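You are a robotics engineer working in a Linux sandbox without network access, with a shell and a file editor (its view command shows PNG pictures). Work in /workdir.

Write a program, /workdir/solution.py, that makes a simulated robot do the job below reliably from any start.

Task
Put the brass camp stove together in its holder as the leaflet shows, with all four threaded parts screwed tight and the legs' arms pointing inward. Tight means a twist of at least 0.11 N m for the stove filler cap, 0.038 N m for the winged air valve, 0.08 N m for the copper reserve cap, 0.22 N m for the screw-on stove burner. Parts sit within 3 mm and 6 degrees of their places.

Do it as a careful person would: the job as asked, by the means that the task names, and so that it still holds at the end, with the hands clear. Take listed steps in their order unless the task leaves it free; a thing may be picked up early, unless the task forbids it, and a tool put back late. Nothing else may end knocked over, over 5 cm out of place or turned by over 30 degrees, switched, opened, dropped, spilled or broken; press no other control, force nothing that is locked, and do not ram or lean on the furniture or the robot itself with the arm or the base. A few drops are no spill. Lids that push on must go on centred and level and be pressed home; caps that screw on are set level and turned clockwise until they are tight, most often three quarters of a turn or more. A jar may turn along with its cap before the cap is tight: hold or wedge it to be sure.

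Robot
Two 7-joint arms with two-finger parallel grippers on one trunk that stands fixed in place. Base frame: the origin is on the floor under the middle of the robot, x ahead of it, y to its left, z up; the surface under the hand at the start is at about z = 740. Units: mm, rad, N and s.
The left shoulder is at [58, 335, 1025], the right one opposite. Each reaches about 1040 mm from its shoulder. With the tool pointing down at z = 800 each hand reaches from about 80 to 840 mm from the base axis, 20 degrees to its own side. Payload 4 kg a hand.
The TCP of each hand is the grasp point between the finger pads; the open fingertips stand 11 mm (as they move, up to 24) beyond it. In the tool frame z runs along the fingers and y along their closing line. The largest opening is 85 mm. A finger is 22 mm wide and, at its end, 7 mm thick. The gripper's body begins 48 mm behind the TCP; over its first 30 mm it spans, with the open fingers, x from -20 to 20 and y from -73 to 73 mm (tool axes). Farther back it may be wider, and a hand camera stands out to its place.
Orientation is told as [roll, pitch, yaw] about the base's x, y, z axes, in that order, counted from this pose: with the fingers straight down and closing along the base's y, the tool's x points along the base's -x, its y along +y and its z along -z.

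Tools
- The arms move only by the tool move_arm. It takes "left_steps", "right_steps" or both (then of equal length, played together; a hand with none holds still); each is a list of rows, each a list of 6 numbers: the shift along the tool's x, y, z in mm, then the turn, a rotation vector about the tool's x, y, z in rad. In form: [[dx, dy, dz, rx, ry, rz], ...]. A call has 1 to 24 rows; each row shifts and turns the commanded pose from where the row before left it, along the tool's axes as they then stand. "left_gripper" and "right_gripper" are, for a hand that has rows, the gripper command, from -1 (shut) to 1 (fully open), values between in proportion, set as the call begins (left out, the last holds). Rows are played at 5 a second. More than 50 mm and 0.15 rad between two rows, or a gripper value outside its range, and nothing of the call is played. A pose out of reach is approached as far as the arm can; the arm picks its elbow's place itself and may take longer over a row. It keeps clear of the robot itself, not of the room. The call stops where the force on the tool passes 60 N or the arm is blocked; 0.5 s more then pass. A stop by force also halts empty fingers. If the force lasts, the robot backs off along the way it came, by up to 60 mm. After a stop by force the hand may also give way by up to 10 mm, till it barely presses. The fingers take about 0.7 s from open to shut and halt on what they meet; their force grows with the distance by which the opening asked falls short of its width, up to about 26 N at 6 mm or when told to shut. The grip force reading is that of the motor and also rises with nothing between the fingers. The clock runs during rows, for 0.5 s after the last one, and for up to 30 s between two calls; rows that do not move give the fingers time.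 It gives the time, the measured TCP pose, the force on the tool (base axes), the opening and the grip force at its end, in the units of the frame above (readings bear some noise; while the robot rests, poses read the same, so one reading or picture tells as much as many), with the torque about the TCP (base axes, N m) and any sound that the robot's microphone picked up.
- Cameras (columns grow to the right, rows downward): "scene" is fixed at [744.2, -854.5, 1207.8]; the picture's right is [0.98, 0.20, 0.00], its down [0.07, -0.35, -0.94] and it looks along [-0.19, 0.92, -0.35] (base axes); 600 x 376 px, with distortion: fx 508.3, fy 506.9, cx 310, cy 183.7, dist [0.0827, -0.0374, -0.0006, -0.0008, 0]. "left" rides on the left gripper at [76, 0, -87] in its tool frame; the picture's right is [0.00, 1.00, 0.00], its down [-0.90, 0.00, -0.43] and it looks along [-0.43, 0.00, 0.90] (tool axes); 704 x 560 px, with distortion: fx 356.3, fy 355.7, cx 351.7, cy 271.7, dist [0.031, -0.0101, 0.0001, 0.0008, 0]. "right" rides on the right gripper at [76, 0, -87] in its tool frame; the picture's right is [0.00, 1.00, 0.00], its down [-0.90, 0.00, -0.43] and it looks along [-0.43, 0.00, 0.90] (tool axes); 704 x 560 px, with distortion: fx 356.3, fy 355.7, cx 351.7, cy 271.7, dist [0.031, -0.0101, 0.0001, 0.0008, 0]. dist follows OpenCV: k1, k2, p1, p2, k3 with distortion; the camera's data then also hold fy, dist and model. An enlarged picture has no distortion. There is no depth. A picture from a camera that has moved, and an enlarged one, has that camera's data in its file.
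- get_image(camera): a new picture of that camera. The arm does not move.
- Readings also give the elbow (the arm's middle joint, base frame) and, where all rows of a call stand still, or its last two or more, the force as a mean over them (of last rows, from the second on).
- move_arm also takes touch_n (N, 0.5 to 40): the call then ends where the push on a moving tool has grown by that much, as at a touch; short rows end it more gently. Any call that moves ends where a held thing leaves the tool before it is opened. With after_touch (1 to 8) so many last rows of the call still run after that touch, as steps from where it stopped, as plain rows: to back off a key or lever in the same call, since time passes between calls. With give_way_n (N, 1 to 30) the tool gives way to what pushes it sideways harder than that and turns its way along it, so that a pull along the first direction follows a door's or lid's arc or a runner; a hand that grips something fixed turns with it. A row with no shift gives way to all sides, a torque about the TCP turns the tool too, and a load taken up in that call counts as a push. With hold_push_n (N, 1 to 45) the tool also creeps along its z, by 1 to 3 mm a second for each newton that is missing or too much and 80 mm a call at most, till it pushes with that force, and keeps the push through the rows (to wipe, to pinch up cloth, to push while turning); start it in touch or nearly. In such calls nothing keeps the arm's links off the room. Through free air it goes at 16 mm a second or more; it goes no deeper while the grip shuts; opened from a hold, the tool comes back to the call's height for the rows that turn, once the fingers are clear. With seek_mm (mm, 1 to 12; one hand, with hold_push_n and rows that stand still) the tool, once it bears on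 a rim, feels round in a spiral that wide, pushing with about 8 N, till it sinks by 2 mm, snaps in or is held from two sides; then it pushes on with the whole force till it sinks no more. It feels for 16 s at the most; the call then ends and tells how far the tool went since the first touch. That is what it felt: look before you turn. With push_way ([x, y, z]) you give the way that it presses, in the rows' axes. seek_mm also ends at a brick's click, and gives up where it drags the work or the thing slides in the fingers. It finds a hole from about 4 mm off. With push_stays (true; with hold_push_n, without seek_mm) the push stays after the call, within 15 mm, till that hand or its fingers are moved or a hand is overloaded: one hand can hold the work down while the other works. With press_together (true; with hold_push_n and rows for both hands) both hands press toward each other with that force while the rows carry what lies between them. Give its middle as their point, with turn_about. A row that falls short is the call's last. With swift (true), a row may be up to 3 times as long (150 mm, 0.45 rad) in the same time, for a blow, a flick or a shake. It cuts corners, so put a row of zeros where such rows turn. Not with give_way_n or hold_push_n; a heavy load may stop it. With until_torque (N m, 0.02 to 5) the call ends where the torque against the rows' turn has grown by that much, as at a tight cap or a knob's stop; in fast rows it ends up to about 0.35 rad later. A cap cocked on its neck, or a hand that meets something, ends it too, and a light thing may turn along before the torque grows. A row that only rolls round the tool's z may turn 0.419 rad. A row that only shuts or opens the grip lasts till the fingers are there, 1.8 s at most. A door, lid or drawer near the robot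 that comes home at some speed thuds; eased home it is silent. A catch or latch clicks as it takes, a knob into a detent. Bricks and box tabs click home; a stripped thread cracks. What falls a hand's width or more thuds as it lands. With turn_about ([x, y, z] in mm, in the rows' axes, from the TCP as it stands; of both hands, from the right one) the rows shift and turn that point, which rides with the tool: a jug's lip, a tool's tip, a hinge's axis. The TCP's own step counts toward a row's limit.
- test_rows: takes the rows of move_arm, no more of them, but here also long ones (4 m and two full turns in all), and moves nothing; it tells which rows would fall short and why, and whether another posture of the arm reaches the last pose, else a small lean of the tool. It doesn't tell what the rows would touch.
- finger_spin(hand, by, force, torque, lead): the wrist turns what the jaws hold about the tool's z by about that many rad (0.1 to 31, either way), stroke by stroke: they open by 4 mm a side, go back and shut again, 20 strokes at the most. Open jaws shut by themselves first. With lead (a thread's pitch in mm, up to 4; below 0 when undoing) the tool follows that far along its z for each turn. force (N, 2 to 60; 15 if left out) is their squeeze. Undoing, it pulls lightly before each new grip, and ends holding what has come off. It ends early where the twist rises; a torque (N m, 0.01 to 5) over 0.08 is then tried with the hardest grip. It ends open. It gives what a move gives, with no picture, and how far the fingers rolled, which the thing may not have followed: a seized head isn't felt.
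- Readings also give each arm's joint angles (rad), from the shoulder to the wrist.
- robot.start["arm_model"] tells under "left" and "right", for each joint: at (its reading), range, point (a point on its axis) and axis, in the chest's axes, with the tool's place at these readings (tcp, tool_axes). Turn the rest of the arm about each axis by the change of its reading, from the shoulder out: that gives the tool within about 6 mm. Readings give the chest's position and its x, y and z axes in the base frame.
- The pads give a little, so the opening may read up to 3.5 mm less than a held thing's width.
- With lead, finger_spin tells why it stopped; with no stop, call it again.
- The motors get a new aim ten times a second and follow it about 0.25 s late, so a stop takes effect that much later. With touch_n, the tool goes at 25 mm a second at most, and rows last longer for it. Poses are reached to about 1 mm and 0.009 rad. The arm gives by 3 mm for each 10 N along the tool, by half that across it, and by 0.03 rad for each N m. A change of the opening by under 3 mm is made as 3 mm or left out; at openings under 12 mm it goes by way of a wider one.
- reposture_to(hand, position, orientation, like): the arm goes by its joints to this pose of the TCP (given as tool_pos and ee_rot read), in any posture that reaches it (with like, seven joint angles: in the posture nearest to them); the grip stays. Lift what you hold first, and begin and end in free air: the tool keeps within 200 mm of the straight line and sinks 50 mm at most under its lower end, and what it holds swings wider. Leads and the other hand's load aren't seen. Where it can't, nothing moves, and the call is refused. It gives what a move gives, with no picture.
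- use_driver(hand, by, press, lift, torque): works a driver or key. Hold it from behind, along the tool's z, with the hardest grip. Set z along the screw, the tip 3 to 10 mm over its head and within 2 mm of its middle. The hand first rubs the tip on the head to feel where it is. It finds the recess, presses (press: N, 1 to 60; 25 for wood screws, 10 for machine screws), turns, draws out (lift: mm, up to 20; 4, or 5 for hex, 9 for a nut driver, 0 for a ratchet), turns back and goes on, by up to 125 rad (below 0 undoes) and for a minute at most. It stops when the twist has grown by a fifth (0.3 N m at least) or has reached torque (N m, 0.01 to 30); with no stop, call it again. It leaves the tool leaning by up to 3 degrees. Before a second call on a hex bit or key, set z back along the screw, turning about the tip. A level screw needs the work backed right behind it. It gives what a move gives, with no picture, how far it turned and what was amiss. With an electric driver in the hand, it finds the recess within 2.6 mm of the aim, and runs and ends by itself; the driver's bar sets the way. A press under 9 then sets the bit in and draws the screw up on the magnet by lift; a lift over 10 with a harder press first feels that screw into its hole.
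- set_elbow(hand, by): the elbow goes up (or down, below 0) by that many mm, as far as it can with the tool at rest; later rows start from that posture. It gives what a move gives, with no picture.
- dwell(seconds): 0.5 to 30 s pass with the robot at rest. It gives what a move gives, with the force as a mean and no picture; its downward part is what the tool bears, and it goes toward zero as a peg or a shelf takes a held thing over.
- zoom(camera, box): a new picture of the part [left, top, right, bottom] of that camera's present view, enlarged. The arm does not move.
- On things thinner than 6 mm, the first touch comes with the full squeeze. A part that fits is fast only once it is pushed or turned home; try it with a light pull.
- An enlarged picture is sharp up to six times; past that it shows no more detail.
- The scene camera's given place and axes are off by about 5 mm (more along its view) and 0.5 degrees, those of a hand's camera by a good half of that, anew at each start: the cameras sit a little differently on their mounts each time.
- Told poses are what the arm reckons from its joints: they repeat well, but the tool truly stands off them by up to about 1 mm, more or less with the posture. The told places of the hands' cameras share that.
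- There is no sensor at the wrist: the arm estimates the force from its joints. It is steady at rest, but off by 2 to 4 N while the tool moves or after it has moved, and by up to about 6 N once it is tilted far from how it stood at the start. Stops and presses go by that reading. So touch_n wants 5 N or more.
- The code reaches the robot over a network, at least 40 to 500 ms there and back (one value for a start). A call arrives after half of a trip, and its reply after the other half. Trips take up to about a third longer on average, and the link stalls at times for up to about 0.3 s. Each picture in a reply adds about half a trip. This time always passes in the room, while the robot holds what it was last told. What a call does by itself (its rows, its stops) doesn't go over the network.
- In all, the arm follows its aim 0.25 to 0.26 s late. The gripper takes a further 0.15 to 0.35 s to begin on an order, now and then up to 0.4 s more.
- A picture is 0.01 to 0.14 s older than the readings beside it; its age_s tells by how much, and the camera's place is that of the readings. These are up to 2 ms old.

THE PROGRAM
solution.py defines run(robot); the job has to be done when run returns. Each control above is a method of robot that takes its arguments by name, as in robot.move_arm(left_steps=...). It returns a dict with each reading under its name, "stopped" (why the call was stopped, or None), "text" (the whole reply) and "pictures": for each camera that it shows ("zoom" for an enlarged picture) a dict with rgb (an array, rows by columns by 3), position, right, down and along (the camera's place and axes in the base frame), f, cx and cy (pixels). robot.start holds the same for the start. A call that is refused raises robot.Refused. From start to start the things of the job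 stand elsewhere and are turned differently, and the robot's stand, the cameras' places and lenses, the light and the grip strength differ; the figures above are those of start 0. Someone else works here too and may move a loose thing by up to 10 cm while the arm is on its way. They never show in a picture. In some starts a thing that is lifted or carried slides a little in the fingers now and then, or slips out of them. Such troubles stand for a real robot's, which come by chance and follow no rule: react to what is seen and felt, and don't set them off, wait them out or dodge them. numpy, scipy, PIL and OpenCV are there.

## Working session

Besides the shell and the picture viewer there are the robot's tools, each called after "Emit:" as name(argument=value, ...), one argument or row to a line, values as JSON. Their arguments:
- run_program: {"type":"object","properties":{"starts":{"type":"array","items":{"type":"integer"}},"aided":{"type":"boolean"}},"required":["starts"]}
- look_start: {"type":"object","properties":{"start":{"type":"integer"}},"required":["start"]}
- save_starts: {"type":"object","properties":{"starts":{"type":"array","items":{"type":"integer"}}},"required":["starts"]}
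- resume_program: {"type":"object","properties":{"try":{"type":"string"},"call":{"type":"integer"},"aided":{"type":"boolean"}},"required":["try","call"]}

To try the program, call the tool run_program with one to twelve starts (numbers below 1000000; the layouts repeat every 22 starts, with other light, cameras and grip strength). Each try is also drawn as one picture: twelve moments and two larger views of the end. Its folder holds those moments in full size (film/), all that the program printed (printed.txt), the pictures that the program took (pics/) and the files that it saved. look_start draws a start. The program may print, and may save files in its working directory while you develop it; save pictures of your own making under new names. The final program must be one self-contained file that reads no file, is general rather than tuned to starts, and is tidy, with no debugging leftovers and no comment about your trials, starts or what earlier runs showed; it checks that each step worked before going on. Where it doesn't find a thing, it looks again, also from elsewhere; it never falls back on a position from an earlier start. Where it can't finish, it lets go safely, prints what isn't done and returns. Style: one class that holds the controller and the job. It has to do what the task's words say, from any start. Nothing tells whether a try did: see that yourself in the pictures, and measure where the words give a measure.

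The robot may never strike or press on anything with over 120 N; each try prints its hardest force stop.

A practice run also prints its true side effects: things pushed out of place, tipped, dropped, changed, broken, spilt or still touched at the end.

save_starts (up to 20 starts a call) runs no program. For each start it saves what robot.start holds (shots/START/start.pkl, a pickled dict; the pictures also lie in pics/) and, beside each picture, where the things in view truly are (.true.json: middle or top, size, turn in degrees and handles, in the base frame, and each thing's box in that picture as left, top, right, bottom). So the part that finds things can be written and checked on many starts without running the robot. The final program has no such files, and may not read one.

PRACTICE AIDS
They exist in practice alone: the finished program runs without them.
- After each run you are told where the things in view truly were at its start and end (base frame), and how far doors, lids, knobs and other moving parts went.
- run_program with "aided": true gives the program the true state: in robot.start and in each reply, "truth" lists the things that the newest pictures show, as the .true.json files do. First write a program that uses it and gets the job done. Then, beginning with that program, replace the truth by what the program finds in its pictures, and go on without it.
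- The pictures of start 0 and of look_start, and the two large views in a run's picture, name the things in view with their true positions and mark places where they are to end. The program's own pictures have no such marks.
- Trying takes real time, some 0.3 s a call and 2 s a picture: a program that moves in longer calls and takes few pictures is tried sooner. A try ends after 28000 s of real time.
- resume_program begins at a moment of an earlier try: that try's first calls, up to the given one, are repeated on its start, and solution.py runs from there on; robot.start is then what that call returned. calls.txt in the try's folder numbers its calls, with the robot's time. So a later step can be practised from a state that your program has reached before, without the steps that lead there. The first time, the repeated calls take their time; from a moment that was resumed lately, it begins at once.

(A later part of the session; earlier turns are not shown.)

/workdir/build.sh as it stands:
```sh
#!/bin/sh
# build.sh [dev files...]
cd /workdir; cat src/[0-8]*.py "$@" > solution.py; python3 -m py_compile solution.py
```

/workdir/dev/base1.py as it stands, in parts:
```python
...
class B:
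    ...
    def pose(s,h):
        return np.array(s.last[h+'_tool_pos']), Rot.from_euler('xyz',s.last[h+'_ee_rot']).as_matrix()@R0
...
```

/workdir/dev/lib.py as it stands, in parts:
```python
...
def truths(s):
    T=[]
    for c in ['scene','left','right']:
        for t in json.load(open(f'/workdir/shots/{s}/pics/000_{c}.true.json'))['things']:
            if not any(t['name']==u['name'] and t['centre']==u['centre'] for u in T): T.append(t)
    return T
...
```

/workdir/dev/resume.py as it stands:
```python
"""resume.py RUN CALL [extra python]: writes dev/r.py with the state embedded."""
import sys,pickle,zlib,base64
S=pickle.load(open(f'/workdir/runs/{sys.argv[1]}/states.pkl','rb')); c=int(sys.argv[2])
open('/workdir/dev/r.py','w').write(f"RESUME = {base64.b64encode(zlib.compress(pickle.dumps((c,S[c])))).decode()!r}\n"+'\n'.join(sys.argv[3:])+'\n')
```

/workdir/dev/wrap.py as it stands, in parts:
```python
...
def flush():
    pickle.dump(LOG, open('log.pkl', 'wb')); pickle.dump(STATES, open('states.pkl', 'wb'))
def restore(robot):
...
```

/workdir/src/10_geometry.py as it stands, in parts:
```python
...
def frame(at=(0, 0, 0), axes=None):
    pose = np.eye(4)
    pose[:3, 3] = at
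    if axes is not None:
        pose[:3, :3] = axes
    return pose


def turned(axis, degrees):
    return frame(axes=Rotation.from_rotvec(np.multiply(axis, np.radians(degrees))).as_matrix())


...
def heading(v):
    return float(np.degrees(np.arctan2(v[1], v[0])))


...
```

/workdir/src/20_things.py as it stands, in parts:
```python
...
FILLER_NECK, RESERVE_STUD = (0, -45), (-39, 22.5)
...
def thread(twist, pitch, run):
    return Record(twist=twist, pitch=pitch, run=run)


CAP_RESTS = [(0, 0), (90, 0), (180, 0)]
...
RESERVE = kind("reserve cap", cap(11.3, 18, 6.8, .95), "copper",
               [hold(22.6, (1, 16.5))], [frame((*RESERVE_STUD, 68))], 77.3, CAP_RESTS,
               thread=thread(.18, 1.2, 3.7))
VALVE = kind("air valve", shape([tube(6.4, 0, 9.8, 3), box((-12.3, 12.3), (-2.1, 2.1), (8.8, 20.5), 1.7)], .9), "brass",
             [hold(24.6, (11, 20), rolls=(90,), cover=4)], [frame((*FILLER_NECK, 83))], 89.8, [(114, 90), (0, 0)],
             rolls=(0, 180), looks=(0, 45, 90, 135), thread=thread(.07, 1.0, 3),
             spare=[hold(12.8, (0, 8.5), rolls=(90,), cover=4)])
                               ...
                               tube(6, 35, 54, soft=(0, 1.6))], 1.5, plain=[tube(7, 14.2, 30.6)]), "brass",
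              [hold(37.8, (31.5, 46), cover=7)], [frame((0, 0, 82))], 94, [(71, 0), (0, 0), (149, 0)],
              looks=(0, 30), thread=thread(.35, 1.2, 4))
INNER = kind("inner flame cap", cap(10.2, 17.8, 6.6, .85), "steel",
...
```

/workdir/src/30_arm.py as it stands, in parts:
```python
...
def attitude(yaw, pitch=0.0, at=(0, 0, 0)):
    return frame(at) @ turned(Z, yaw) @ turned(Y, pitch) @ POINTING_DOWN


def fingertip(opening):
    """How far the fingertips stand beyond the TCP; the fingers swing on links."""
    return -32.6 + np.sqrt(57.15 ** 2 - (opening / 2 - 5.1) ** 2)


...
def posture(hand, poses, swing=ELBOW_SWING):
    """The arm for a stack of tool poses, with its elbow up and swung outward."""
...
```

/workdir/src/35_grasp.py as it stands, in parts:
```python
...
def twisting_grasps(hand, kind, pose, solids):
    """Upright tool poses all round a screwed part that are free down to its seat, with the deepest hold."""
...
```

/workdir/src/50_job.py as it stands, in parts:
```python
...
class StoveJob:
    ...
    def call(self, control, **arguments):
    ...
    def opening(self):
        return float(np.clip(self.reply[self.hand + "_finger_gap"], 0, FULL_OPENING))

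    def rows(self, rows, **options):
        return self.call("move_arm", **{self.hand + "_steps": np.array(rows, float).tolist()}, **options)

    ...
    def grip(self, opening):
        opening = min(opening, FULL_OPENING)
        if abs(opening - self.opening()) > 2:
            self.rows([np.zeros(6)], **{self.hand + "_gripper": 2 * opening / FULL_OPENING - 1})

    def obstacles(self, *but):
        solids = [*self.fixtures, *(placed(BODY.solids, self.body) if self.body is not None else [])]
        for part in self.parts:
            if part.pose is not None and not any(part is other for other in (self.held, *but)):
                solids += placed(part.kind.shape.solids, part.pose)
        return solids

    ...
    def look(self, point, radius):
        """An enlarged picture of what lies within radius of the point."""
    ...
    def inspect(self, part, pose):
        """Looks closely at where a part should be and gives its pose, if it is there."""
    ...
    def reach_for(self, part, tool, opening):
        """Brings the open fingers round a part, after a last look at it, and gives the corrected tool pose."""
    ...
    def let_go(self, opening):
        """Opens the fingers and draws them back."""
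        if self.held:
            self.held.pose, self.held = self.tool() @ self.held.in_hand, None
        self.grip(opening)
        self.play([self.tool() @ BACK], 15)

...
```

```bash
cd /workdir && head -112 runs/013_start10/printed.txt | sed 's/the torque grew by the amount/TQ/; s/the force on the tool changed/TOUCH/; s/the right tool went since the first touch/went/; s/the left tool went since the first touch/went/' | cut -c1-150
```

```text
 163   264 == reserve cap real 227
 169   269  found r [553.7 100.1 819. ] tilt 0.8 in body [-39.   22.5  69.5] misfit [0.2 1.5 0.8 0. ] [2, 0.76, 0.82, 0.83]
 178   281  reach: part moved [ 0.5 -0.1  0.2] err [ 0.7 -0.3 -0.5]
 180   290    until=0.18 [554.1  99.8 844. ] a7 -2.09 F [0.4 1.5 0.5] Mz 0.06 gap 22.5 
 187   306    until=0.18 [553.7  99.5 844. ] a7 -1.80 F [-3.2 -3.9  2.4] Mz -0.06 gap 22.8 
 194   320    until=0.18 [553.6  99.9 843.3] a7 -1.76 F [-2.7 -2.8  2. ] Mz 0.09 gap 22.8 
 201   332    until=0.18 [553.7  99.2 843.9] a7 1.11 F [ 0.8 -0.5 -0.1] Mz -0.01 gap 22.8 in row 6 (right)TQ
 207   340    until=0.18 [553.5  99.1 842.8] a7 0.56 F [-1.7 -1.5  3.5] Mz 0.09 gap 22.8 
 213   349    until=0.18 [553.7  98.3 842.9] a7 -1.95 F [-2.5 -3.4  1.9] Mz 0.14 gap 22.8 
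 220   362    until=0.18 [554.7  99.6 842.7] a7 -0.42 F [ 1.5 -0.1  1.5] Mz -0.07 gap 22.8 in row 13 (right)the torque grew by the amoun
 226   368    until=0.18 [554.6  99.2 842.8] a7 -0.54 F [ 0.9 -0.7  1.8] Mz 0.08 gap 22.8 in row 5 (right)TQ
 236   381 forced [0.45, 0.24, 0.15, 0.07, 0.47, 0.31, 0.28, 0.19] 22.8
 238   384 == reserve cap real 367
 244   391  found r [554.8  99.3 815.4] tilt 0.8 in body [-37.6  22.6  66. ] misfit [ 1.3 -2.   0.8  0. ] [2, 0.73, 0.8, 0.8]
 244   391 == air valve real 372
 250   397  found r [499.7 -82.4 750.6] tilt 115.1 [2, 0.66, 0.72, 0.82]
 250   397  plan r seat cost 117 w 25 gap 6 lean 45/70 tip [-0.   1.2  6.4] 3s
 260   414  reach: part moved [-1.5  0.5  0.2] err [-0.2 -0.4  0.2]
 261   416    touch=5 [475.9 -74.  764. ] a7 0.27 F [-1.   0.6  3.1] Mz 0.06 gap 36.8 in row 7 (right)TOUCH
 264   419  picked 24.8
 267   426  held [-1.   0.6  4.8] [-0.1  8.9 -0.2] 0.64 134
 267   426  body [-0.4 -1.5  0.1] -1.2 0.69 218
 272   430    touch=5 [538.4   0.2 859.9] a7 1.87 F [2.4 1.  1.1] Mz 0.3 gap 24.8 in row 5 (right)TOUCH
 273   436    hold_=8 seek_=3 [538.1   2.1 853.7] a7 1.90 F [ 2.9 -0.6 -2.2] Mz 0.46 gap 24.8 in row 3 (right)it sank and bears again, or i went: [-0.
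 273   436  let go at [ -1.8 -43.9  82.8]
 275   438 == air valve real 417
 281   444  found r [533.6  24.8 834.9] tilt 0.8 in body [ -0.4 -44.   85.4] misfit [1.1 2.4 0.8 0. ] [2, 0.6, 0.67, 0.94]
 290   454  reach: part moved [-0.2 -0.1 -0.1] err [0.4 0.3 0. ]
 292   459    until=0.07 [533.2  23.9 869.1] a7 -1.96 F [-0.6 -2.8  2.8] Mz 0.06 gap 24.8 
 299   471    until=0.07 [533.3  24.  868.3] a7 -1.99 F [-1.5 -2.1  2. ] Mz 0.08 gap 24.8 
 306   483    until=0.07 [533.3  23.2 869.2] a7 -1.99 F [ 0.2 -4.   2.7] Mz 0.07 gap 24.8 
 313   493    until=0.07 [533.5  24.4 868.4] a7 0.31 F [1.7 0.4 1.4] Mz -0.04 gap 24.8 in row 4 (right)TQ
 319   499    until=0.07 [533.4  24.4 868.6] a7 0.29 F [1.  0.8 1.9] Mz -0.02 gap 24.8 in row 3 (right)TQ
 329   512 forced [0.18, 0.16, 0.09, 0.18, -0.06, -0.02, 0.07, 0.0] 24.8
 331   515 == air valve real 488
 340   532  found r [533.7  25.1 829.7] tilt 2.8 in body [ -0.5 -43.8  80.2] misfit [ 0.8 -2.8  2.8  0. ] [3, 0.44, 0.48, 0.94]
 340   532 == spirit cup real 514
 346   548  found r [418.4  13.  739.9] tilt 0.7 [2, 0.72, 0.77, 0.82]
 346   548  plan r seat cost 13 w 48 gap 6 lean 1/0 tip [-0.   0.   1.2] 1s
 355   559  reach: part moved [-0.4  0.1 -0.5] err [ 0.2 -0.5  0.5]
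 357   562  picked 48.0
 360   568  held [0.4 0.5 0.2] [ 0.  -0.3  0. ] 0.69 266
 360   568  body [ 0.5  1.6 -0.6] 1.0 0.73 192
 365   575    touch=5 [565.6  57.2 850. ] a7 0.39 F [-0.2  2.   2.4] Mz -0.06 gap 48.0 in row 11 (right)the force on the tool change
 365   575  let go at [ 0.1  0.3 77.8]
 367   577 == spirit cup real 549
 373   583  found r [566.3  57.3 827.1] tilt 0.4 in body [ 0.1  0.6 78.2] misfit [ 0.7 -0.   0.4  0. ] [2, 0.65, 0.71, 0.9]
 373   583 == burner real 554
 379   589  found r [ 526.6 -133.3  749. ] tilt 71.1 [2, 0.66, 0.72, 0.79]
 379   589  plan r [481.8 -99.1 740. ] cost 37 w 38 gap 6 lean 31/40 tip [ 5.8 -0.  31.9] 2s
 388   602  reach: part moved [0.1 0.3 0.1] err [ 0.3 -0.6 -0. ]
 390   606  picked 38.0
 392   606  held [ 0.3  0.  -0.1] [-0.1  0.2  0.2] 0.71 296
 395   616    touch=5 [ 487.7 -106.   788.8] a7 -1.17 F [ 1.9  0.7 -0.5] Mz 0.33 gap 38.0 in row 12 (right)the force on the tool change
 395   616  let go at [  50.3 -170.3   -9.4]
 397   618 == burner real 585
 403   624  found r [482.1 -98.6 740.1] tilt 0.2 [2, 0.69, 0.74, 0.71]
 403   624  plan r seat cost 15 w 38 gap 6 lean 0/0 tip [-0.  -0.  28.8] 0s
 411   633  reach: part moved [-0.4 -0.2 -0.4] err [ 0.7  0.3 -0. ]
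 413   636  picked 37.5
 416   640  held [-0.2 -0.2  0.1] [-0.1  0.  -0. ] 0.72 286
 416   640  body [-0.  -0.3 -0.1] -0.0 0.70 246
 421   646    touch=5 [566.3  55.9 888.4] a7 -0.97 F [1.1 0.7 1.5] Mz 0.14 gap 37.5 in row 7 (right)TOUCH
 422   663    hold_=8 seek_=3 [566.8  55.3 888.3] a7 -0.96 F [-2.2  1.1  6.6] Mz 0.14 gap 37.5  went: [0.5, -0.6, -0.1]
 422   663  let go at [ 1.2 -0.2 87.9]
 424   666 == burner real 642
 430   672  found r [566.3  56.  837.5] tilt 0.2 in body [ 0.8 -0.1 88.7] misfit [0.9 6.7 0.2 0. ] [2, 0.68, 0.74, 0.84]
 430   672  plan r seat cost 15 w 38 gap 6 lean 0/0 tip [-0.  -0.  28.8] 0s
 438   681  reach: part moved [ 0.3 -0.2 -0.6] err [ 0.  -0.2 -0.2]
 440   685  picked 38.0
 443   687  held [-0.6 -0.1  0.5] [ 0.   0.1 -0.1] 0.73 281
 443   687  body [-0.3  0.2 -0.1] -0.3 0.68 238
 448   692    touch=5 [565.4  56.7 888.6] a7 -0.45 F [0.  0.2 2.7] Mz 0.14 gap 38.0 in row 8 (right)TOUCH
 449   701    hold_=8 seek_=3 [562.2  54.6 889.8] a7 -0.47 F [4.4 1.1 0.8] Mz 0.08 gap 38.0 in row 3 (right)it sank and bears again, or i went: [-3.3,
 449   701  let go at [-0.3 -3.5 89.1]
 451   704 == burner real 680
 457   710  found r [565.4  55.9 837.6] tilt 0.1 in body [ 0.6 -0.7 88.9] misfit [1.  6.9 0.1 0. ] [2, 0.68, 0.74, 0.85]
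 457   710  plan r seat cost 15 w 38 gap 6 lean 0/0 tip [-0.  -0.  28.8] 0s
 465   719  reach: part moved [-0.3  0.1 -0.7] err [ 0.8 -0.4  0. ]
 467   722  picked 38.0
 470   724  held [ 0.2 -0.3 -0.3] [ 0.  -0.  -0.1] 0.75 286
 470   724  body [ 1.1 -0.3  0.3] 0.1 0.69 244
 473   728    touch=5 [566.5  56.1 888.5] a7 -0.64 F [0.7 0.8 1.7] Mz 0.06 gap 38.0 in row 8 (right)TOUCH
 474   746    hold_=8 seek_=3 [565.3  55.2 888.5] a7 -0.64 F [ 1.  -2.2 11.3] Mz 0.11 gap 38.0  went: [-1.6, -0.9, 0.0]
 474   746  let go at [-0.3 -1.8 88.1]
 476   748 == burner real 727
 482   754  found r [564.6  55.3 837.5] tilt 0.1 in body [-0.6 -2.3 88.5] misfit [2.3 6.5 0.1 0. ] [2, 0.66, 0.72, 0.85]
 482   754  plan r seat cost 15 w 38 gap 6 lean 0/0 tip [-0.   0.  28.7] 0s
 490   763  reach: part moved [-0.1  0.1 -0.8] err [-0.4 -0.2 -0.3]
 492   766  picked 38.0
 495   768  held [-0.1 -0.2 -0.2] [ 0.1  0.2 -0.2] 0.74 285
 495   768  body [-1.1 -0.4  0. ] -0.0 0.67 279
 500   773    touch=5 [565.6  56.2 887.5] a7 -0.64 F [1.9 0.7 5.1] Mz 0.05 gap 38.0 in row 6 (right)TOUCH
 501   790    hold_=8 seek_=3 [564.6  55.4 887.3] a7 -0.62 F [ 0.4 -1.3 10.1] Mz -0.03 gap 38.0  went: [-1.1, -0.7, 0.0]
 501   790  let go at [ 0.1 -1.  87.6]
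 503   793 == burner real 771
 509   798  found r [564.7  55.4 837.3] tilt 0.2 in body [-0.  -1.1 88.2] misfit [1.  6.2 0.2 0. ] [2, 0.69, 0.75, 0.87]
 518   809  reach: part moved [-0.   0.2 -0.1] err [-1.  -0.1 -0.1]
 520   815    until=0.35 [564.1  55.4 890.8] a7 -1.67 F [ 1.  -2.3  5.4] Mz 0.04 gap 37.5 
 527   829    until=0.35 [564.6  55.3 890.1] a7 -1.74 F [2.1 2.2 2.5] Mz 0.06 gap 38.0 
 534   844    until=0.35 [564.5  55.4 889.3] a7 -1.70 F [ 0.1 -1.   1.4] Mz 0.01 gap 38.0 
 538   856    until=0.35 [564.8  55.7 888.5] a7 -1.69 F [0.2 0.9 1.3] Mz 0.08 gap 38.0 
 545   869    until=0.35 [565.1  56.  888.2] a7 -1.84 F [1.5 0.5 3.5] Mz 0.23 gap 38.0 
 552   886    until=0.35 [565.3  55.6 887.6] a7 -1.65 F [ 1.1 -1.5  1.5] Mz 0.11 gap 38.0 
 559   900    until=0.35 [565.1  55.9 887.1] a7 -1.83 F [ 2.6 -0.2  2.7] Mz 0.05 gap 37.5 
 566   914    until=0.35 [565.1  55.3 886.6] a7 -1.77 F [1.2 0.2 3.3] Mz 0.01 gap 38.0 
 573   929    until=0.35 [565.   55.4 885.1] a7 -1.68 F [ 2.2 -1.   3.6] Mz 0.1 gap 37.5 
 578   939    until=0.35 [564.7  55.  885.2] a7 0.62 F [1.2 0.9 1.3] Mz -0.3 gap 37.5 in row 8 (right)TQ
 584   944    until=0.35 [564.7  55.  885.3] a7 0.61 F [1.  0.6 1.7] Mz -0.03 gap 37.5 in row 4 (right)TQ
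 594   958 forced [0.56, 0.45, 0.39, 0.53, 0.55, 0.48, 0.44, 0.44] 38.0
 596   961 == burner real 950
 602   966  found r [565.6  55.8 829.9] tilt 0.0 in body [ 0.3 -0.2 80.9] misfit [ 0.3 -1.1  0.   0. ] [2, 0.66, 0.71, 0.85]
```

```bash
cd /workdir && python3 - <<'E'
s=open('src/20_things.py').read()
s=s.replace("[frame((*RESERVE_STUD, 68))], 77.3, CAP_RESTS,\n               thread=thread(.18, 1.2, 3.7))","[frame((*RESERVE_STUD, 66.2))], 77.3, CAP_RESTS,\n               thread=thread(.18, 1.0, 3.4))")
s=s.replace("[frame((0, 0, 82))], 94","[frame((0, 0, 81))], 94").replace("thread(.35, 1.2, 4)","thread(.35, 1.2, 7.5)")
open('src/20_things.py','w').write(s)
E
cat > dev/x1.py <<'E'
def run(robot):
    job = restore(robot); part = job.parts[2]; self = job
    try:
        part.pose = job.body @ frame((0, -45, 83.7)) @ turned(Z, -77 + 46)
        part.pose = job.inspect(part, part.pose); part.pose = frame(part.pose[:3, 3]) @ turned(Z, heading(part.pose[:3, 0]))
        tools = twisting_grasps(self.hand, VALVE, part.pose, self.obstacles(part))
        tools = np.array([frame(tools[0, :3, 3]) @ attitude(heading(part.pose[:3, 1]) + way) for way in (0, 180)])
        tool = tools[np.argmin(posture(self.hand, tools).wrist_angles[:, 2])]
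        tool = job.reach_for(part, tool, 35); job.grip(0); print(job.reply['text'])
        for n in range(16):
            job.rows([(0, 0, 0, 0, 0, .05)] * 4 + [(0,) * 6] * 3)
            print(n, f"yaw {heading(job.tool()[:3, 1]):.0f}", job.reply['right_moment'][2], job.opening(), job.reply['right_grasp_force'], [k for k in job.reply if 'so' in k], [t['yaw'] for t in job.reply.get('truth', []) if 'valve' in t['name']])
            if job.opening() < 20: break
        job.look(part.pose[:3, 3], 30)
        job.let_go(36)
    except Exception: traceback.print_exc()
    flush()
E
python3 dev/resume.py 013_start10 331; ./build.sh dev/wrap.py dev/aided.py dev/r.py dev/x1.py; python3 -c "
exec(open('dev/lib.py').read())
print([(t['name'][-9:],t['size']) for t in truths(10)])"; sed -n '328,334p' runs/013_start10/calls.txt
```

```text
[('pirit cup', [48.0, 48.0, 12.0]), ('flame cap', [20.0, 20.0, 18.0]), ('flame cap', [30.0, 30.0, 24.0]), ('indshield', [58.0, 57.0, 70.0]), ('stove leg', [36.0, 7.0, 137.0]), ('stove leg', [36.0, 7.0, 137.0]), ('stove leg', [36.0, 7.0, 137.0]), (' pot ring', [127.0, 127.0, 13.0]), ('iller cap', [26.0, 26.0, 22.0]), ('air valve', [25.0, 13.0, 21.0]), ('serve cap', [23.0, 23.0, 18.0]), ('ve burner', [38.0, 38.0, 54.0]), ('ame board', [160.0, 330.0, 32.0]), ('tove body', [153.0, 142.0, 94.0]), ('e leaflet', [420.0, 193.0, 265.0]), ('ner board', [150.0, 270.0, 23.0])]
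328 510.9 s move_arm
329 512.3 s move_arm
330 513.4 s move_arm
331 514.6 s move_arm
332 515.8 s move_arm
333 516.9 s dwell
334 516.9 s zoom
```

Emit:
resume_program(
  try="013_start10",
  call=331,
)

```text
start 10: the program ran to its end; ended at 569 s after 35 calls; force stops 0; side effects: none; picture: runs/014_start10/film.png
truly, at the start (base frame, mm): spirit cup middle [418.0, 14.0, 746.0], turned -132.0 degrees; inner flame cap middle [742.0, -165.0, 749.0], turned -37.0 degrees; black outer flame cap middle [746.0, 78.0, 752.0], turned -117.0 degrees; stove windshield middle [375.0, 152.0, 787.0], turned 33.0 degrees; stove leg middle [292.0, 133.0, 820.0], turned -135.0 degrees; stove leg middle [327.0, 97.0, 820.0], turned -135.0 degrees; stove leg middle [362.0, 62.0, 820.0], turned -135.0 degrees; iron pot ring middle [461.0, 230.0, 768.0], turned -45.0 degrees; stove filler cap middle [426.0, -74.0, 751.0], turned 126.0 degrees; winged air valve middle [491.0, -79.0, 746.0], turned -107.0 degrees; copper reserve cap middle [633.0, -142.0, 761.0], turned -35.0 degrees; screw-on stove burner middle [502.0, -138.0, 757.0], turned 96.0 degrees; stove frame board middle [397.0, 166.0, 756.0], turned -45.0 degrees; brass stove body middle [575.0, 57.0, 796.0], turned -45.0 degrees; stove leaflet middle [777.0, 296.0, 873.0], turned -41.0 degrees; stove burner board middle [679.0, -99.0, 751.0], turned -45.0 degrees
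truly, at the end (base frame, mm): spirit cup middle [418.0, 14.0, 746.0], turned -132.0 degrees; inner flame cap middle [742.0, -165.0, 749.0], turned -37.0 degrees; black outer flame cap middle [746.0, 78.0, 752.0], turned -117.0 degrees; stove windshield middle [375.0, 152.0, 787.0], turned 33.0 degrees; stove leg middle [292.0, 133.0, 820.0], turned -135.0 degrees; stove leg middle [327.0, 97.0, 820.0], turned -135.0 degrees; stove leg middle [362.0, 62.0, 820.0], turned -135.0 degrees; iron pot ring middle [461.0, 230.0, 768.0], turned -45.0 degrees; stove filler cap middle [534.0, 26.0, 828.0], turned 46.0 degrees; winged air valve middle [534.0, 26.0, 842.0], turned 101.0 degrees; copper reserve cap middle [554.0, 101.0, 824.0], turned 19.0 degrees; screw-on stove burner middle [502.0, -138.0, 757.0], turned 96.0 degrees; brass stove body middle [575.0, 58.0, 796.0], turned -45.0 degrees; stove burner board middle [679.0, -99.0, 751.0], turned -45.0 degrees; stove frame board middle [397.0, 166.0, 756.0], turned -45.0 degrees; stove leaflet middle [777.0, 296.0, 873.0], turned -41.0 degrees
 331   515 == air valve real 240
 337   521  found r [534.   24.5 832.5] tilt 1.7 in body [  0.1 -44.   83. ] misfit [ 1.2 -0.   1.7  0. ] [2, 0.57, 0.64, 0.94]
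 345   532  reach: part moved [ 0.3  0.6 -0.2] err [-0.4  0.1 -0.3]
t: 533.2
left_tool_pos: [320.2, 439.2, 1100.7]
left_ee_rot: [0.0, 0.002, 1.053]
left_wrist_force: [-1.1, 2.3, 0.6]
left_mean force: [-1.08, 2.25, 0.56]
left_moment: [-0.33, -0.15, 0.07]
left_finger_gap: 35.2
left_grasp_force: 0.0
left_joint angles: [1.447, -0.63, 1.049, 1.775, 0.539, 1.695, 1.669]
left_elbow: [39.0, 573.0, 1368.0]
right_tool_pos: [535.0, 26.1, 867.6]
right_ee_rot: [0.003, -0.002, 0.248]
right_wrist_force: [1.6, -2.0, 1.4]
right_mean force: [0.86, -1.07, 1.05]
right_moment: [-0.01, 0.4, 0.04]
right_finger_gap: 24.8
right_grasp_force: 35.7
right_joint angles: [0.225, 1.04, -1.011, 1.166, 0.848, 1.344, 2.239]
right_elbow: [412.8, -257.9, 1241.9]
right joints allow a turn about the tool's z of: [6.283, -0.873]
chest position: [-0.0, -0.2, 1024.7]
chest axes: [[1.0, 0.0, 0.0], [0.0, 1.0, 0.0001], [0.0, -0.0001, 1.0]]
0 yaw 93 0.11 24.8 35.0 [] []
1 yaw 81 0.08 24.8 35.6 [] []
2 yaw 70 0.04 24.8 34.8 [] []
3 yaw 59 -0.04 24.8 35.8 [] []
4 yaw 47 0.02 24.8 35.5 [] []
5 yaw 36 -0.09 24.8 35.7 [] []
6 yaw 24 0.02 24.8 36.1 [] []
7 yaw 13 0.02 24.8 35.7 [] []
8 yaw 1 0.17 24.8 35.9 [] []
9 yaw -10 0.0 24.8 36.1 [] []
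10 yaw -22 -0.04 24.8 35.9 [] []
11 yaw -33 0.14 24.8 36.0 [] []
12 yaw -45 0.04 24.8 35.2 [] []
13 yaw -56 0.14 24.8 35.6 [] []
14 yaw -67 0.08 24.8 36.0 [] []
15 yaw -79 -0.05 24.8 35.4 [] []
```

```bash
cd /workdir && cat > dev/x1.py <<'E'
def run(robot):
    job = restore(robot); part = job.parts[2]; self = job
    try:
        part.pose = job.body @ frame((0, -45, 83)) @ turned(Z, 101 + 45)
        part.pose = job.inspect(part, part.pose); part.pose = frame(part.pose[:3, 3]) @ turned(Z, heading(part.pose[:3, 0]))
        tools = twisting_grasps(self.hand, VALVE, part.pose, self.obstacles(part))
        tools = np.array([frame(tools[0, :3, 3]) @ attitude(heading(part.pose[:3, 1]) + way) for way in (0, 180)])
        tool = tools[np.argmin(posture(self.hand, tools).wrist_angles[:, 2])]
        tool = job.reach_for(part, tool, 35); job.grip(0); print(job.reply.keys())
        for n in range(22):
            job.rows([(0, 0, 0, 0, 0, .05)] * 4 + [(0,) * 6] * 3); m = [job.reply['right_moment'][2]]; x = [l for l in job.reply['text'].split('\n') if l[:4] not in ('left', 'righ', 'ches', 't: 5', 't: 6')]
            for _ in range(3): job.call('dwell', seconds=.5); m.append(job.reply['right_moment'][2])
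            print(n, f"yaw {heading(job.tool()[:3, 1]):.0f}", m, job.opening(), job.reply['right_grasp_force'], x)
            if job.opening() < 20: break
        job.look(part.pose[:3, 3], 30)
        job.let_go(36)
    except Exception: traceback.print_exc()
    flush()
E
./build.sh dev/wrap.py dev/aided.py dev/r.py dev/x1.py; tail -2 runs/014_start10/calls.txt
```

```text
365 567.4 s move_arm
366 568.5 s move_arm
```

Emit:
resume_program(
  try="014_start10",
  call=366,
)

```text
start 10: the program ran to its end; ended at 703 s after 106 calls; force stops 0; side effects: none; picture: runs/015_start10/film.png
truly, at the start (base frame, mm): spirit cup middle [418.0, 14.0, 746.0], turned -132.0 degrees; inner flame cap middle [742.0, -165.0, 749.0], turned -37.0 degrees; black outer flame cap middle [746.0, 78.0, 752.0], turned -117.0 degrees; stove windshield middle [375.0, 152.0, 787.0], turned 33.0 degrees; stove leg middle [292.0, 133.0, 820.0], turned -135.0 degrees; stove leg middle [327.0, 97.0, 820.0], turned -135.0 degrees; stove leg middle [362.0, 62.0, 820.0], turned -135.0 degrees; iron pot ring middle [461.0, 230.0, 768.0], turned -45.0 degrees; stove filler cap middle [426.0, -74.0, 751.0], turned 126.0 degrees; winged air valve middle [491.0, -79.0, 746.0], turned -107.0 degrees; copper reserve cap middle [633.0, -142.0, 761.0], turned -35.0 degrees; screw-on stove burner middle [502.0, -138.0, 757.0], turned 96.0 degrees; stove frame board middle [397.0, 166.0, 756.0], turned -45.0 degrees; brass stove body middle [575.0, 57.0, 796.0], turned -45.0 degrees; stove leaflet middle [777.0, 296.0, 873.0], turned -41.0 degrees; stove burner board middle [679.0, -99.0, 751.0], turned -45.0 degrees
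truly, at the end (base frame, mm): spirit cup middle [418.0, 14.0, 746.0], turned -132.0 degrees; inner flame cap middle [742.0, -165.0, 749.0], turned -37.0 degrees; black outer flame cap middle [746.0, 78.0, 752.0], turned -117.0 degrees; stove windshield middle [375.0, 152.0, 787.0], turned 33.0 degrees; stove leg middle [292.0, 133.0, 820.0], turned -135.0 degrees; stove leg middle [327.0, 97.0, 820.0], turned -135.0 degrees; stove leg middle [362.0, 62.0, 820.0], turned -135.0 degrees; iron pot ring middle [461.0, 230.0, 768.0], turned -45.0 degrees; stove filler cap middle [535.0, 24.0, 828.0], turned 45.0 degrees; winged air valve middle [535.0, 24.0, 842.0], turned -149.0 degrees; copper reserve cap middle [555.0, 100.0, 824.0], turned 19.0 degrees; screw-on stove burner middle [502.0, -138.0, 757.0], turned 96.0 degrees; brass stove body middle [575.0, 57.0, 796.0], turned -45.0 degrees; stove burner board middle [679.0, -99.0, 751.0], turned -45.0 degrees; stove frame board middle [397.0, 166.0, 756.0], turned -45.0 degrees; stove leaflet middle [777.0, 296.0, 873.0], turned -41.0 degrees
 331   568 == air valve real 54
 337   574  found r [533.8  25.  832.5] tilt 0.9 in body [ -0.4 -43.8  82.9] misfit [ 1.2 -0.1  0.9  0. ] [2, 0.58, 0.65, 0.95]
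 345   586  reach: part moved [ 0.4  0.  -0.4] err [ 0.6 -0.5  0.6]
dict_keys(['stopped', 'text', 't', 'left_tool_pos', 'left_ee_rot', 'left_wrist_force', 'left_moment', 'left_finger_gap', 'left_grasp_force', 'left_joint angles', 'left_elbow', 'right_tool_pos', 'right_ee_rot', 'right_wrist_force', 'right_moment', 'right_finger_gap', 'right_grasp_force', 'right_joint angles', 'right_elbow', "right joints allow a turn about the tool's z of", 'chest position', 'chest axes', 'pictures', 'arm_model', 'left_mean force', 'right_mean force', '4.11 times; it has an f, cx and cy of its own', '4.10 times; it has an f, cx and cy of its own', '4.43 times; it has an f, cx and cy of its own'])
0 yaw 90 [-0.01, -0.01, -0.01, -0.01] 24.8 35.7 []
1 yaw 79 [0.07, 0.06, 0.07, 0.06] 24.8 35.9 []
2 yaw 68 [0.04, 0.04, 0.04, 0.05] 24.8 36.1 []
3 yaw 56 [0.03, 0.02, 0.02, 0.03] 24.8 36.3 []
4 yaw 45 [0.03, 0.03, 0.03, 0.03] 24.8 36.0 []
5 yaw 33 [0.14, 0.14, 0.14, 0.14] 24.8 36.1 []
6 yaw 22 [0.06, 0.06, 0.06, 0.06] 24.8 35.7 []
7 yaw 10 [0.09, 0.09, 0.09, 0.09] 24.8 35.7 []
8 yaw -1 [-0.02, -0.01, -0.02, -0.02] 24.8 35.5 []
9 yaw -13 [0.01, 0.01, 0.0, 0.01] 24.8 36.2 []
10 yaw -24 [0.06, 0.06, 0.06, 0.06] 24.8 36.3 []
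11 yaw -36 [0.05, 0.05, 0.05, 0.05] 24.8 35.7 []
12 yaw -47 [0.18, 0.18, 0.18, 0.17] 24.8 36.2 []
13 yaw -58 [0.1, 0.09, 0.09, 0.09] 24.8 36.0 []
14 yaw -70 [0.11, 0.11, 0.1, 0.11] 24.8 36.1 []
15 yaw -81 [0.12, 0.12, 0.12, 0.12] 24.8 36.5 []
16 yaw -93 [0.17, 0.16, 0.17, 0.17] 24.8 35.8 []
17 yaw -104 [0.1, 0.1, 0.1, 0.1] 24.8 35.8 []
18 yaw -116 [0.0, 0.0, 0.01, 0.01] 24.8 35.6 []
19 yaw -127 [0.14, 0.14, 0.14, 0.14] 24.8 35.7 []
20 yaw -138 [0.11, 0.12, 0.12, 0.12] 24.8 36.2 []
21 yaw -150 [0.09, 0.09, 0.09, 0.09] 24.8 35.9 []
```

```bash
cd /workdir && sed -i 's/turned(Z, 101 + 45)/turned(Z, -149 + 45)/; s/; print(job.reply.keys())//; /for _ in range(3): job.call/d; s/range(22)/range(18)/; s/x = \[l for l in job.reply.*$/x = [l for l in job.reply["text"].split("\\n") if l[:4] not in ("left", "righ", "ches") and l[:2] != "t:"]/' dev/x1.py; ./build.sh dev/wrap.py dev/aided.py dev/r.py dev/x1.py; tail -1 runs/015_start10/calls.txt
```

```text
472 703.4 s move_arm
```

Emit:
resume_program(
  try="015_start10",
  call=472,
)

```text
start 10: the program ran to its end; ended at 733 s after 23 calls; force stops 0; side effects: none; picture: runs/016_start10/film.png
truly, at the start (base frame, mm): spirit cup middle [418.0, 14.0, 746.0], turned -132.0 degrees; inner flame cap middle [742.0, -165.0, 749.0], turned -37.0 degrees; black outer flame cap middle [746.0, 78.0, 752.0], turned -117.0 degrees; stove windshield middle [375.0, 152.0, 787.0], turned 33.0 degrees; stove leg middle [292.0, 133.0, 820.0], turned -135.0 degrees; stove leg middle [327.0, 97.0, 820.0], turned -135.0 degrees; stove leg middle [362.0, 62.0, 820.0], turned -135.0 degrees; iron pot ring middle [461.0, 230.0, 768.0], turned -45.0 degrees; stove filler cap middle [426.0, -74.0, 751.0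], turned 126.0 degrees; winged air valve middle [491.0, -79.0, 746.0], turned -107.0 degrees; copper reserve cap middle [633.0, -142.0, 761.0], turned -35.0 degrees; screw-on stove burner middle [502.0, -138.0, 757.0], turned 96.0 degrees; stove frame board middle [397.0, 166.0, 756.0], turned -45.0 degrees; brass stove body middle [575.0, 57.0, 796.0], turned -45.0 degrees; stove leaflet middle [777.0, 296.0, 873.0], turned -41.0 degrees; stove burner board middle [679.0, -99.0, 751.0], turned -45.0 degrees
truly, at the end (base frame, mm): spirit cup middle [418.0, 14.0, 746.0], turned -132.0 degrees; inner flame cap middle [742.0, -165.0, 749.0], turned -37.0 degrees; black outer flame cap middle [746.0, 78.0, 752.0], turned -117.0 degrees; stove windshield middle [375.0, 152.0, 787.0], turned 33.0 degrees; stove leg middle [292.0, 133.0, 820.0], turned -135.0 degrees; stove leg middle [327.0, 97.0, 820.0], turned -135.0 degrees; stove leg middle [362.0, 62.0, 820.0], turned -135.0 degrees; iron pot ring middle [461.0, 230.0, 768.0], turned -45.0 degrees; stove filler cap middle [535.0, 25.0, 828.0], turned 45.0 degrees; winged air valve middle [535.0, 25.0, 842.0], turned -105.0 degrees; copper reserve cap middle [555.0, 100.0, 824.0], turned 19.0 degrees; screw-on stove burner middle [502.0, -138.0, 757.0], turned 96.0 degrees; brass stove body middle [576.0, 57.0, 796.0], turned -45.0 degrees; stove burner board middle [679.0, -99.0, 751.0], turned -45.0 degrees; stove frame board middle [397.0, 166.0, 756.0], turned -45.0 degrees; stove leaflet middle [777.0, 296.0, 873.0], turned -41.0 degrees
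 331   703 == air valve real 144
 337   710  found r [535.1  23.1 831.4] tilt 3.1 in body [  2.  -44.2  81.9] misfit [ 1.7 -1.1  3.1  0. ] [2, 0.55, 0.61, 0.93]
 345   720  reach: part moved [-0.3  1.   0. ] err [-0.2  0.   0.7]
0 yaw 20 [0.14] 24.8 35.0 []
1 yaw 9 [0.37] 25.2 36.1 []
2 yaw -3 [0.16] 24.8 35.7 []
3 yaw -15 [0.01] 4.0 31.8 []
```

```bash
cd /workdir && cat > dev/x1.py <<'E'
def run(robot):
    job = restore(robot); part = job.parts[2]; self = job
    try:
        part.pose = job.body @ frame((0, -45, 82.3)) @ turned(Z, -105 + 45)
        part.pose = job.inspect(part, part.pose); part.pose = frame(part.pose[:3, 3]) @ turned(Z, heading(part.pose[:3, 0]))
        tools = np.array([frame(part.pose[:3, 3] + Z * (11.5 + fingertip(4))) @ attitude(heading(part.pose[:3, 0]) + way) for way in (0, 180)])
        tool = tools[np.argmin(posture(self.hand, tools).wrist_angles[:, 2])]
        tool = job.reach_for(part, tool, 18); job.grip(0)
        for n in range(32):
            job.rows([(0, 0, 0, 0, 0, .03)] * 2 + [(0,) * 6] * 2)
            x = [l for l in job.reply["text"].split("\n") if l[:4] not in ("left", "righ", "ches") and l[:2] != "t:"]
            print(f"({heading(job.tool()[:3, 1]):.0f}", job.reply['right_moment'][2], job.opening(), *x, end=') ')
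        job.look(part.pose[:3, 3], 30)
        job.let_go(36)
    except Exception: traceback.print_exc()
    flush()
E
./build.sh dev/wrap.py dev/aided.py dev/r.py dev/x1.py; tail -1 runs/016_start10/calls.txt
```

```text
495 732.6 s move_arm
```

Emit:
resume_program(
  try="016_start10",
  call=495,
)

```text
start 10: the program ran to its end; ended at 797 s after 52 calls; force stops 0; side effects: none; picture: runs/017_start10/film.png
truly, at the start (base frame, mm): spirit cup middle [418.0, 14.0, 746.0], turned -132.0 degrees; inner flame cap middle [742.0, -165.0, 749.0], turned -37.0 degrees; black outer flame cap middle [746.0, 78.0, 752.0], turned -117.0 degrees; stove windshield middle [375.0, 152.0, 787.0], turned 33.0 degrees; stove leg middle [292.0, 133.0, 820.0], turned -135.0 degrees; stove leg middle [327.0, 97.0, 820.0], turned -135.0 degrees; stove leg middle [362.0, 62.0, 820.0], turned -135.0 degrees; iron pot ring middle [461.0, 230.0, 768.0], turned -45.0 degrees; stove filler cap middle [426.0, -74.0, 751.0], turned 126.0 degrees; winged air valve middle [491.0, -79.0, 746.0], turned -107.0 degrees; copper reserve cap middle [633.0, -142.0, 761.0], turned -35.0 degrees; screw-on stove burner middle [502.0, -138.0, 757.0], turned 96.0 degrees; stove frame board middle [397.0, 166.0, 756.0], turned -45.0 degrees; brass stove body middle [575.0, 57.0, 796.0], turned -45.0 degrees; stove leaflet middle [777.0, 296.0, 873.0], turned -41.0 degrees; stove burner board middle [679.0, -99.0, 751.0], turned -45.0 degrees
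truly, at the end (base frame, mm): spirit cup middle [418.0, 14.0, 746.0], turned -132.0 degrees; inner flame cap middle [742.0, -165.0, 749.0], turned -37.0 degrees; black outer flame cap middle [746.0, 78.0, 752.0], turned -117.0 degrees; stove windshield middle [375.0, 152.0, 787.0], turned 33.0 degrees; stove leg middle [292.0, 133.0, 820.0], turned -135.0 degrees; stove leg middle [327.0, 97.0, 820.0], turned -135.0 degrees; stove leg middle [362.0, 62.0, 820.0], turned -135.0 degrees; iron pot ring middle [461.0, 230.0, 768.0], turned -45.0 degrees; stove filler cap middle [522.0, 24.0, 833.0], turned 38.0 degrees; winged air valve middle [520.0, 24.0, 847.0], turned -155.0 degrees; copper reserve cap middle [551.0, 96.0, 829.0], turned 12.0 degrees; screw-on stove burner middle [502.0, -138.0, 757.0], turned 96.0 degrees; brass stove body middle [569.0, 50.0, 804.0], turned -52.0 degrees; stove burner board middle [679.0, -99.0, 751.0], turned -45.0 degrees; stove frame board middle [397.0, 166.0, 756.0], turned -45.0 degrees; stove leaflet middle [777.0, 296.0, 873.0], turned -41.0 degrees
 331   733 == air valve real 24
 337   738  found r [534.5  23.6 831.5] tilt 2.2 in body [  1.1 -44.3  82. ] misfit [ 1.6 -1.   2.2  0. ] [2, 0.58, 0.65, 0.95]
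 346   748  reach: part moved [ 0.3 -0.3 -0.4] err [-0.  -0.1  0.7]
(-18 0.13 4.0) (-22 -0.02 4.0) (-25 0.14 4.0) (-29 0.01 4.0) (-32 0.01 4.0) (-36 0.04 4.0) (-39 -0.03 4.0) (-43 0.06 4.0) (-46 -0.01 4.0) (-50 0.0 4.0) (-53 0.08 4.0) (-56 0.07 4.0) (-60 0.05 4.0) (-63 0.11 4.0) (-67 0.0 4.0) (-70 0.14 4.0) (-73 0.13 4.0) (-76 0.41 4.5) (-79 0.91 4.8) (-82 1.03 6.5) (-86 0.88 7.5) (-89 0.99 8.8) (-93 0.94 10.5) (-96 0.87 11.5) (-100 0.95 12.8) (-103 0.88 14.0) (-107 0.81 14.8) (-110 0.85 16.0) (-113 0.83 16.8) (-117 0.8 17.5)  378   792    [535.6  23.7 867.8] a7 -1.29 F [3.7 1.7 2.9] Mz 0.13 gap 0.0 in row 4 (right)the held thing left the tool;
(-122 0.13 0.0 stopped in row 4 (right hand): the held thing left the tool; the commanded pose is now the measured one) (-125 0.04 0.0)
```

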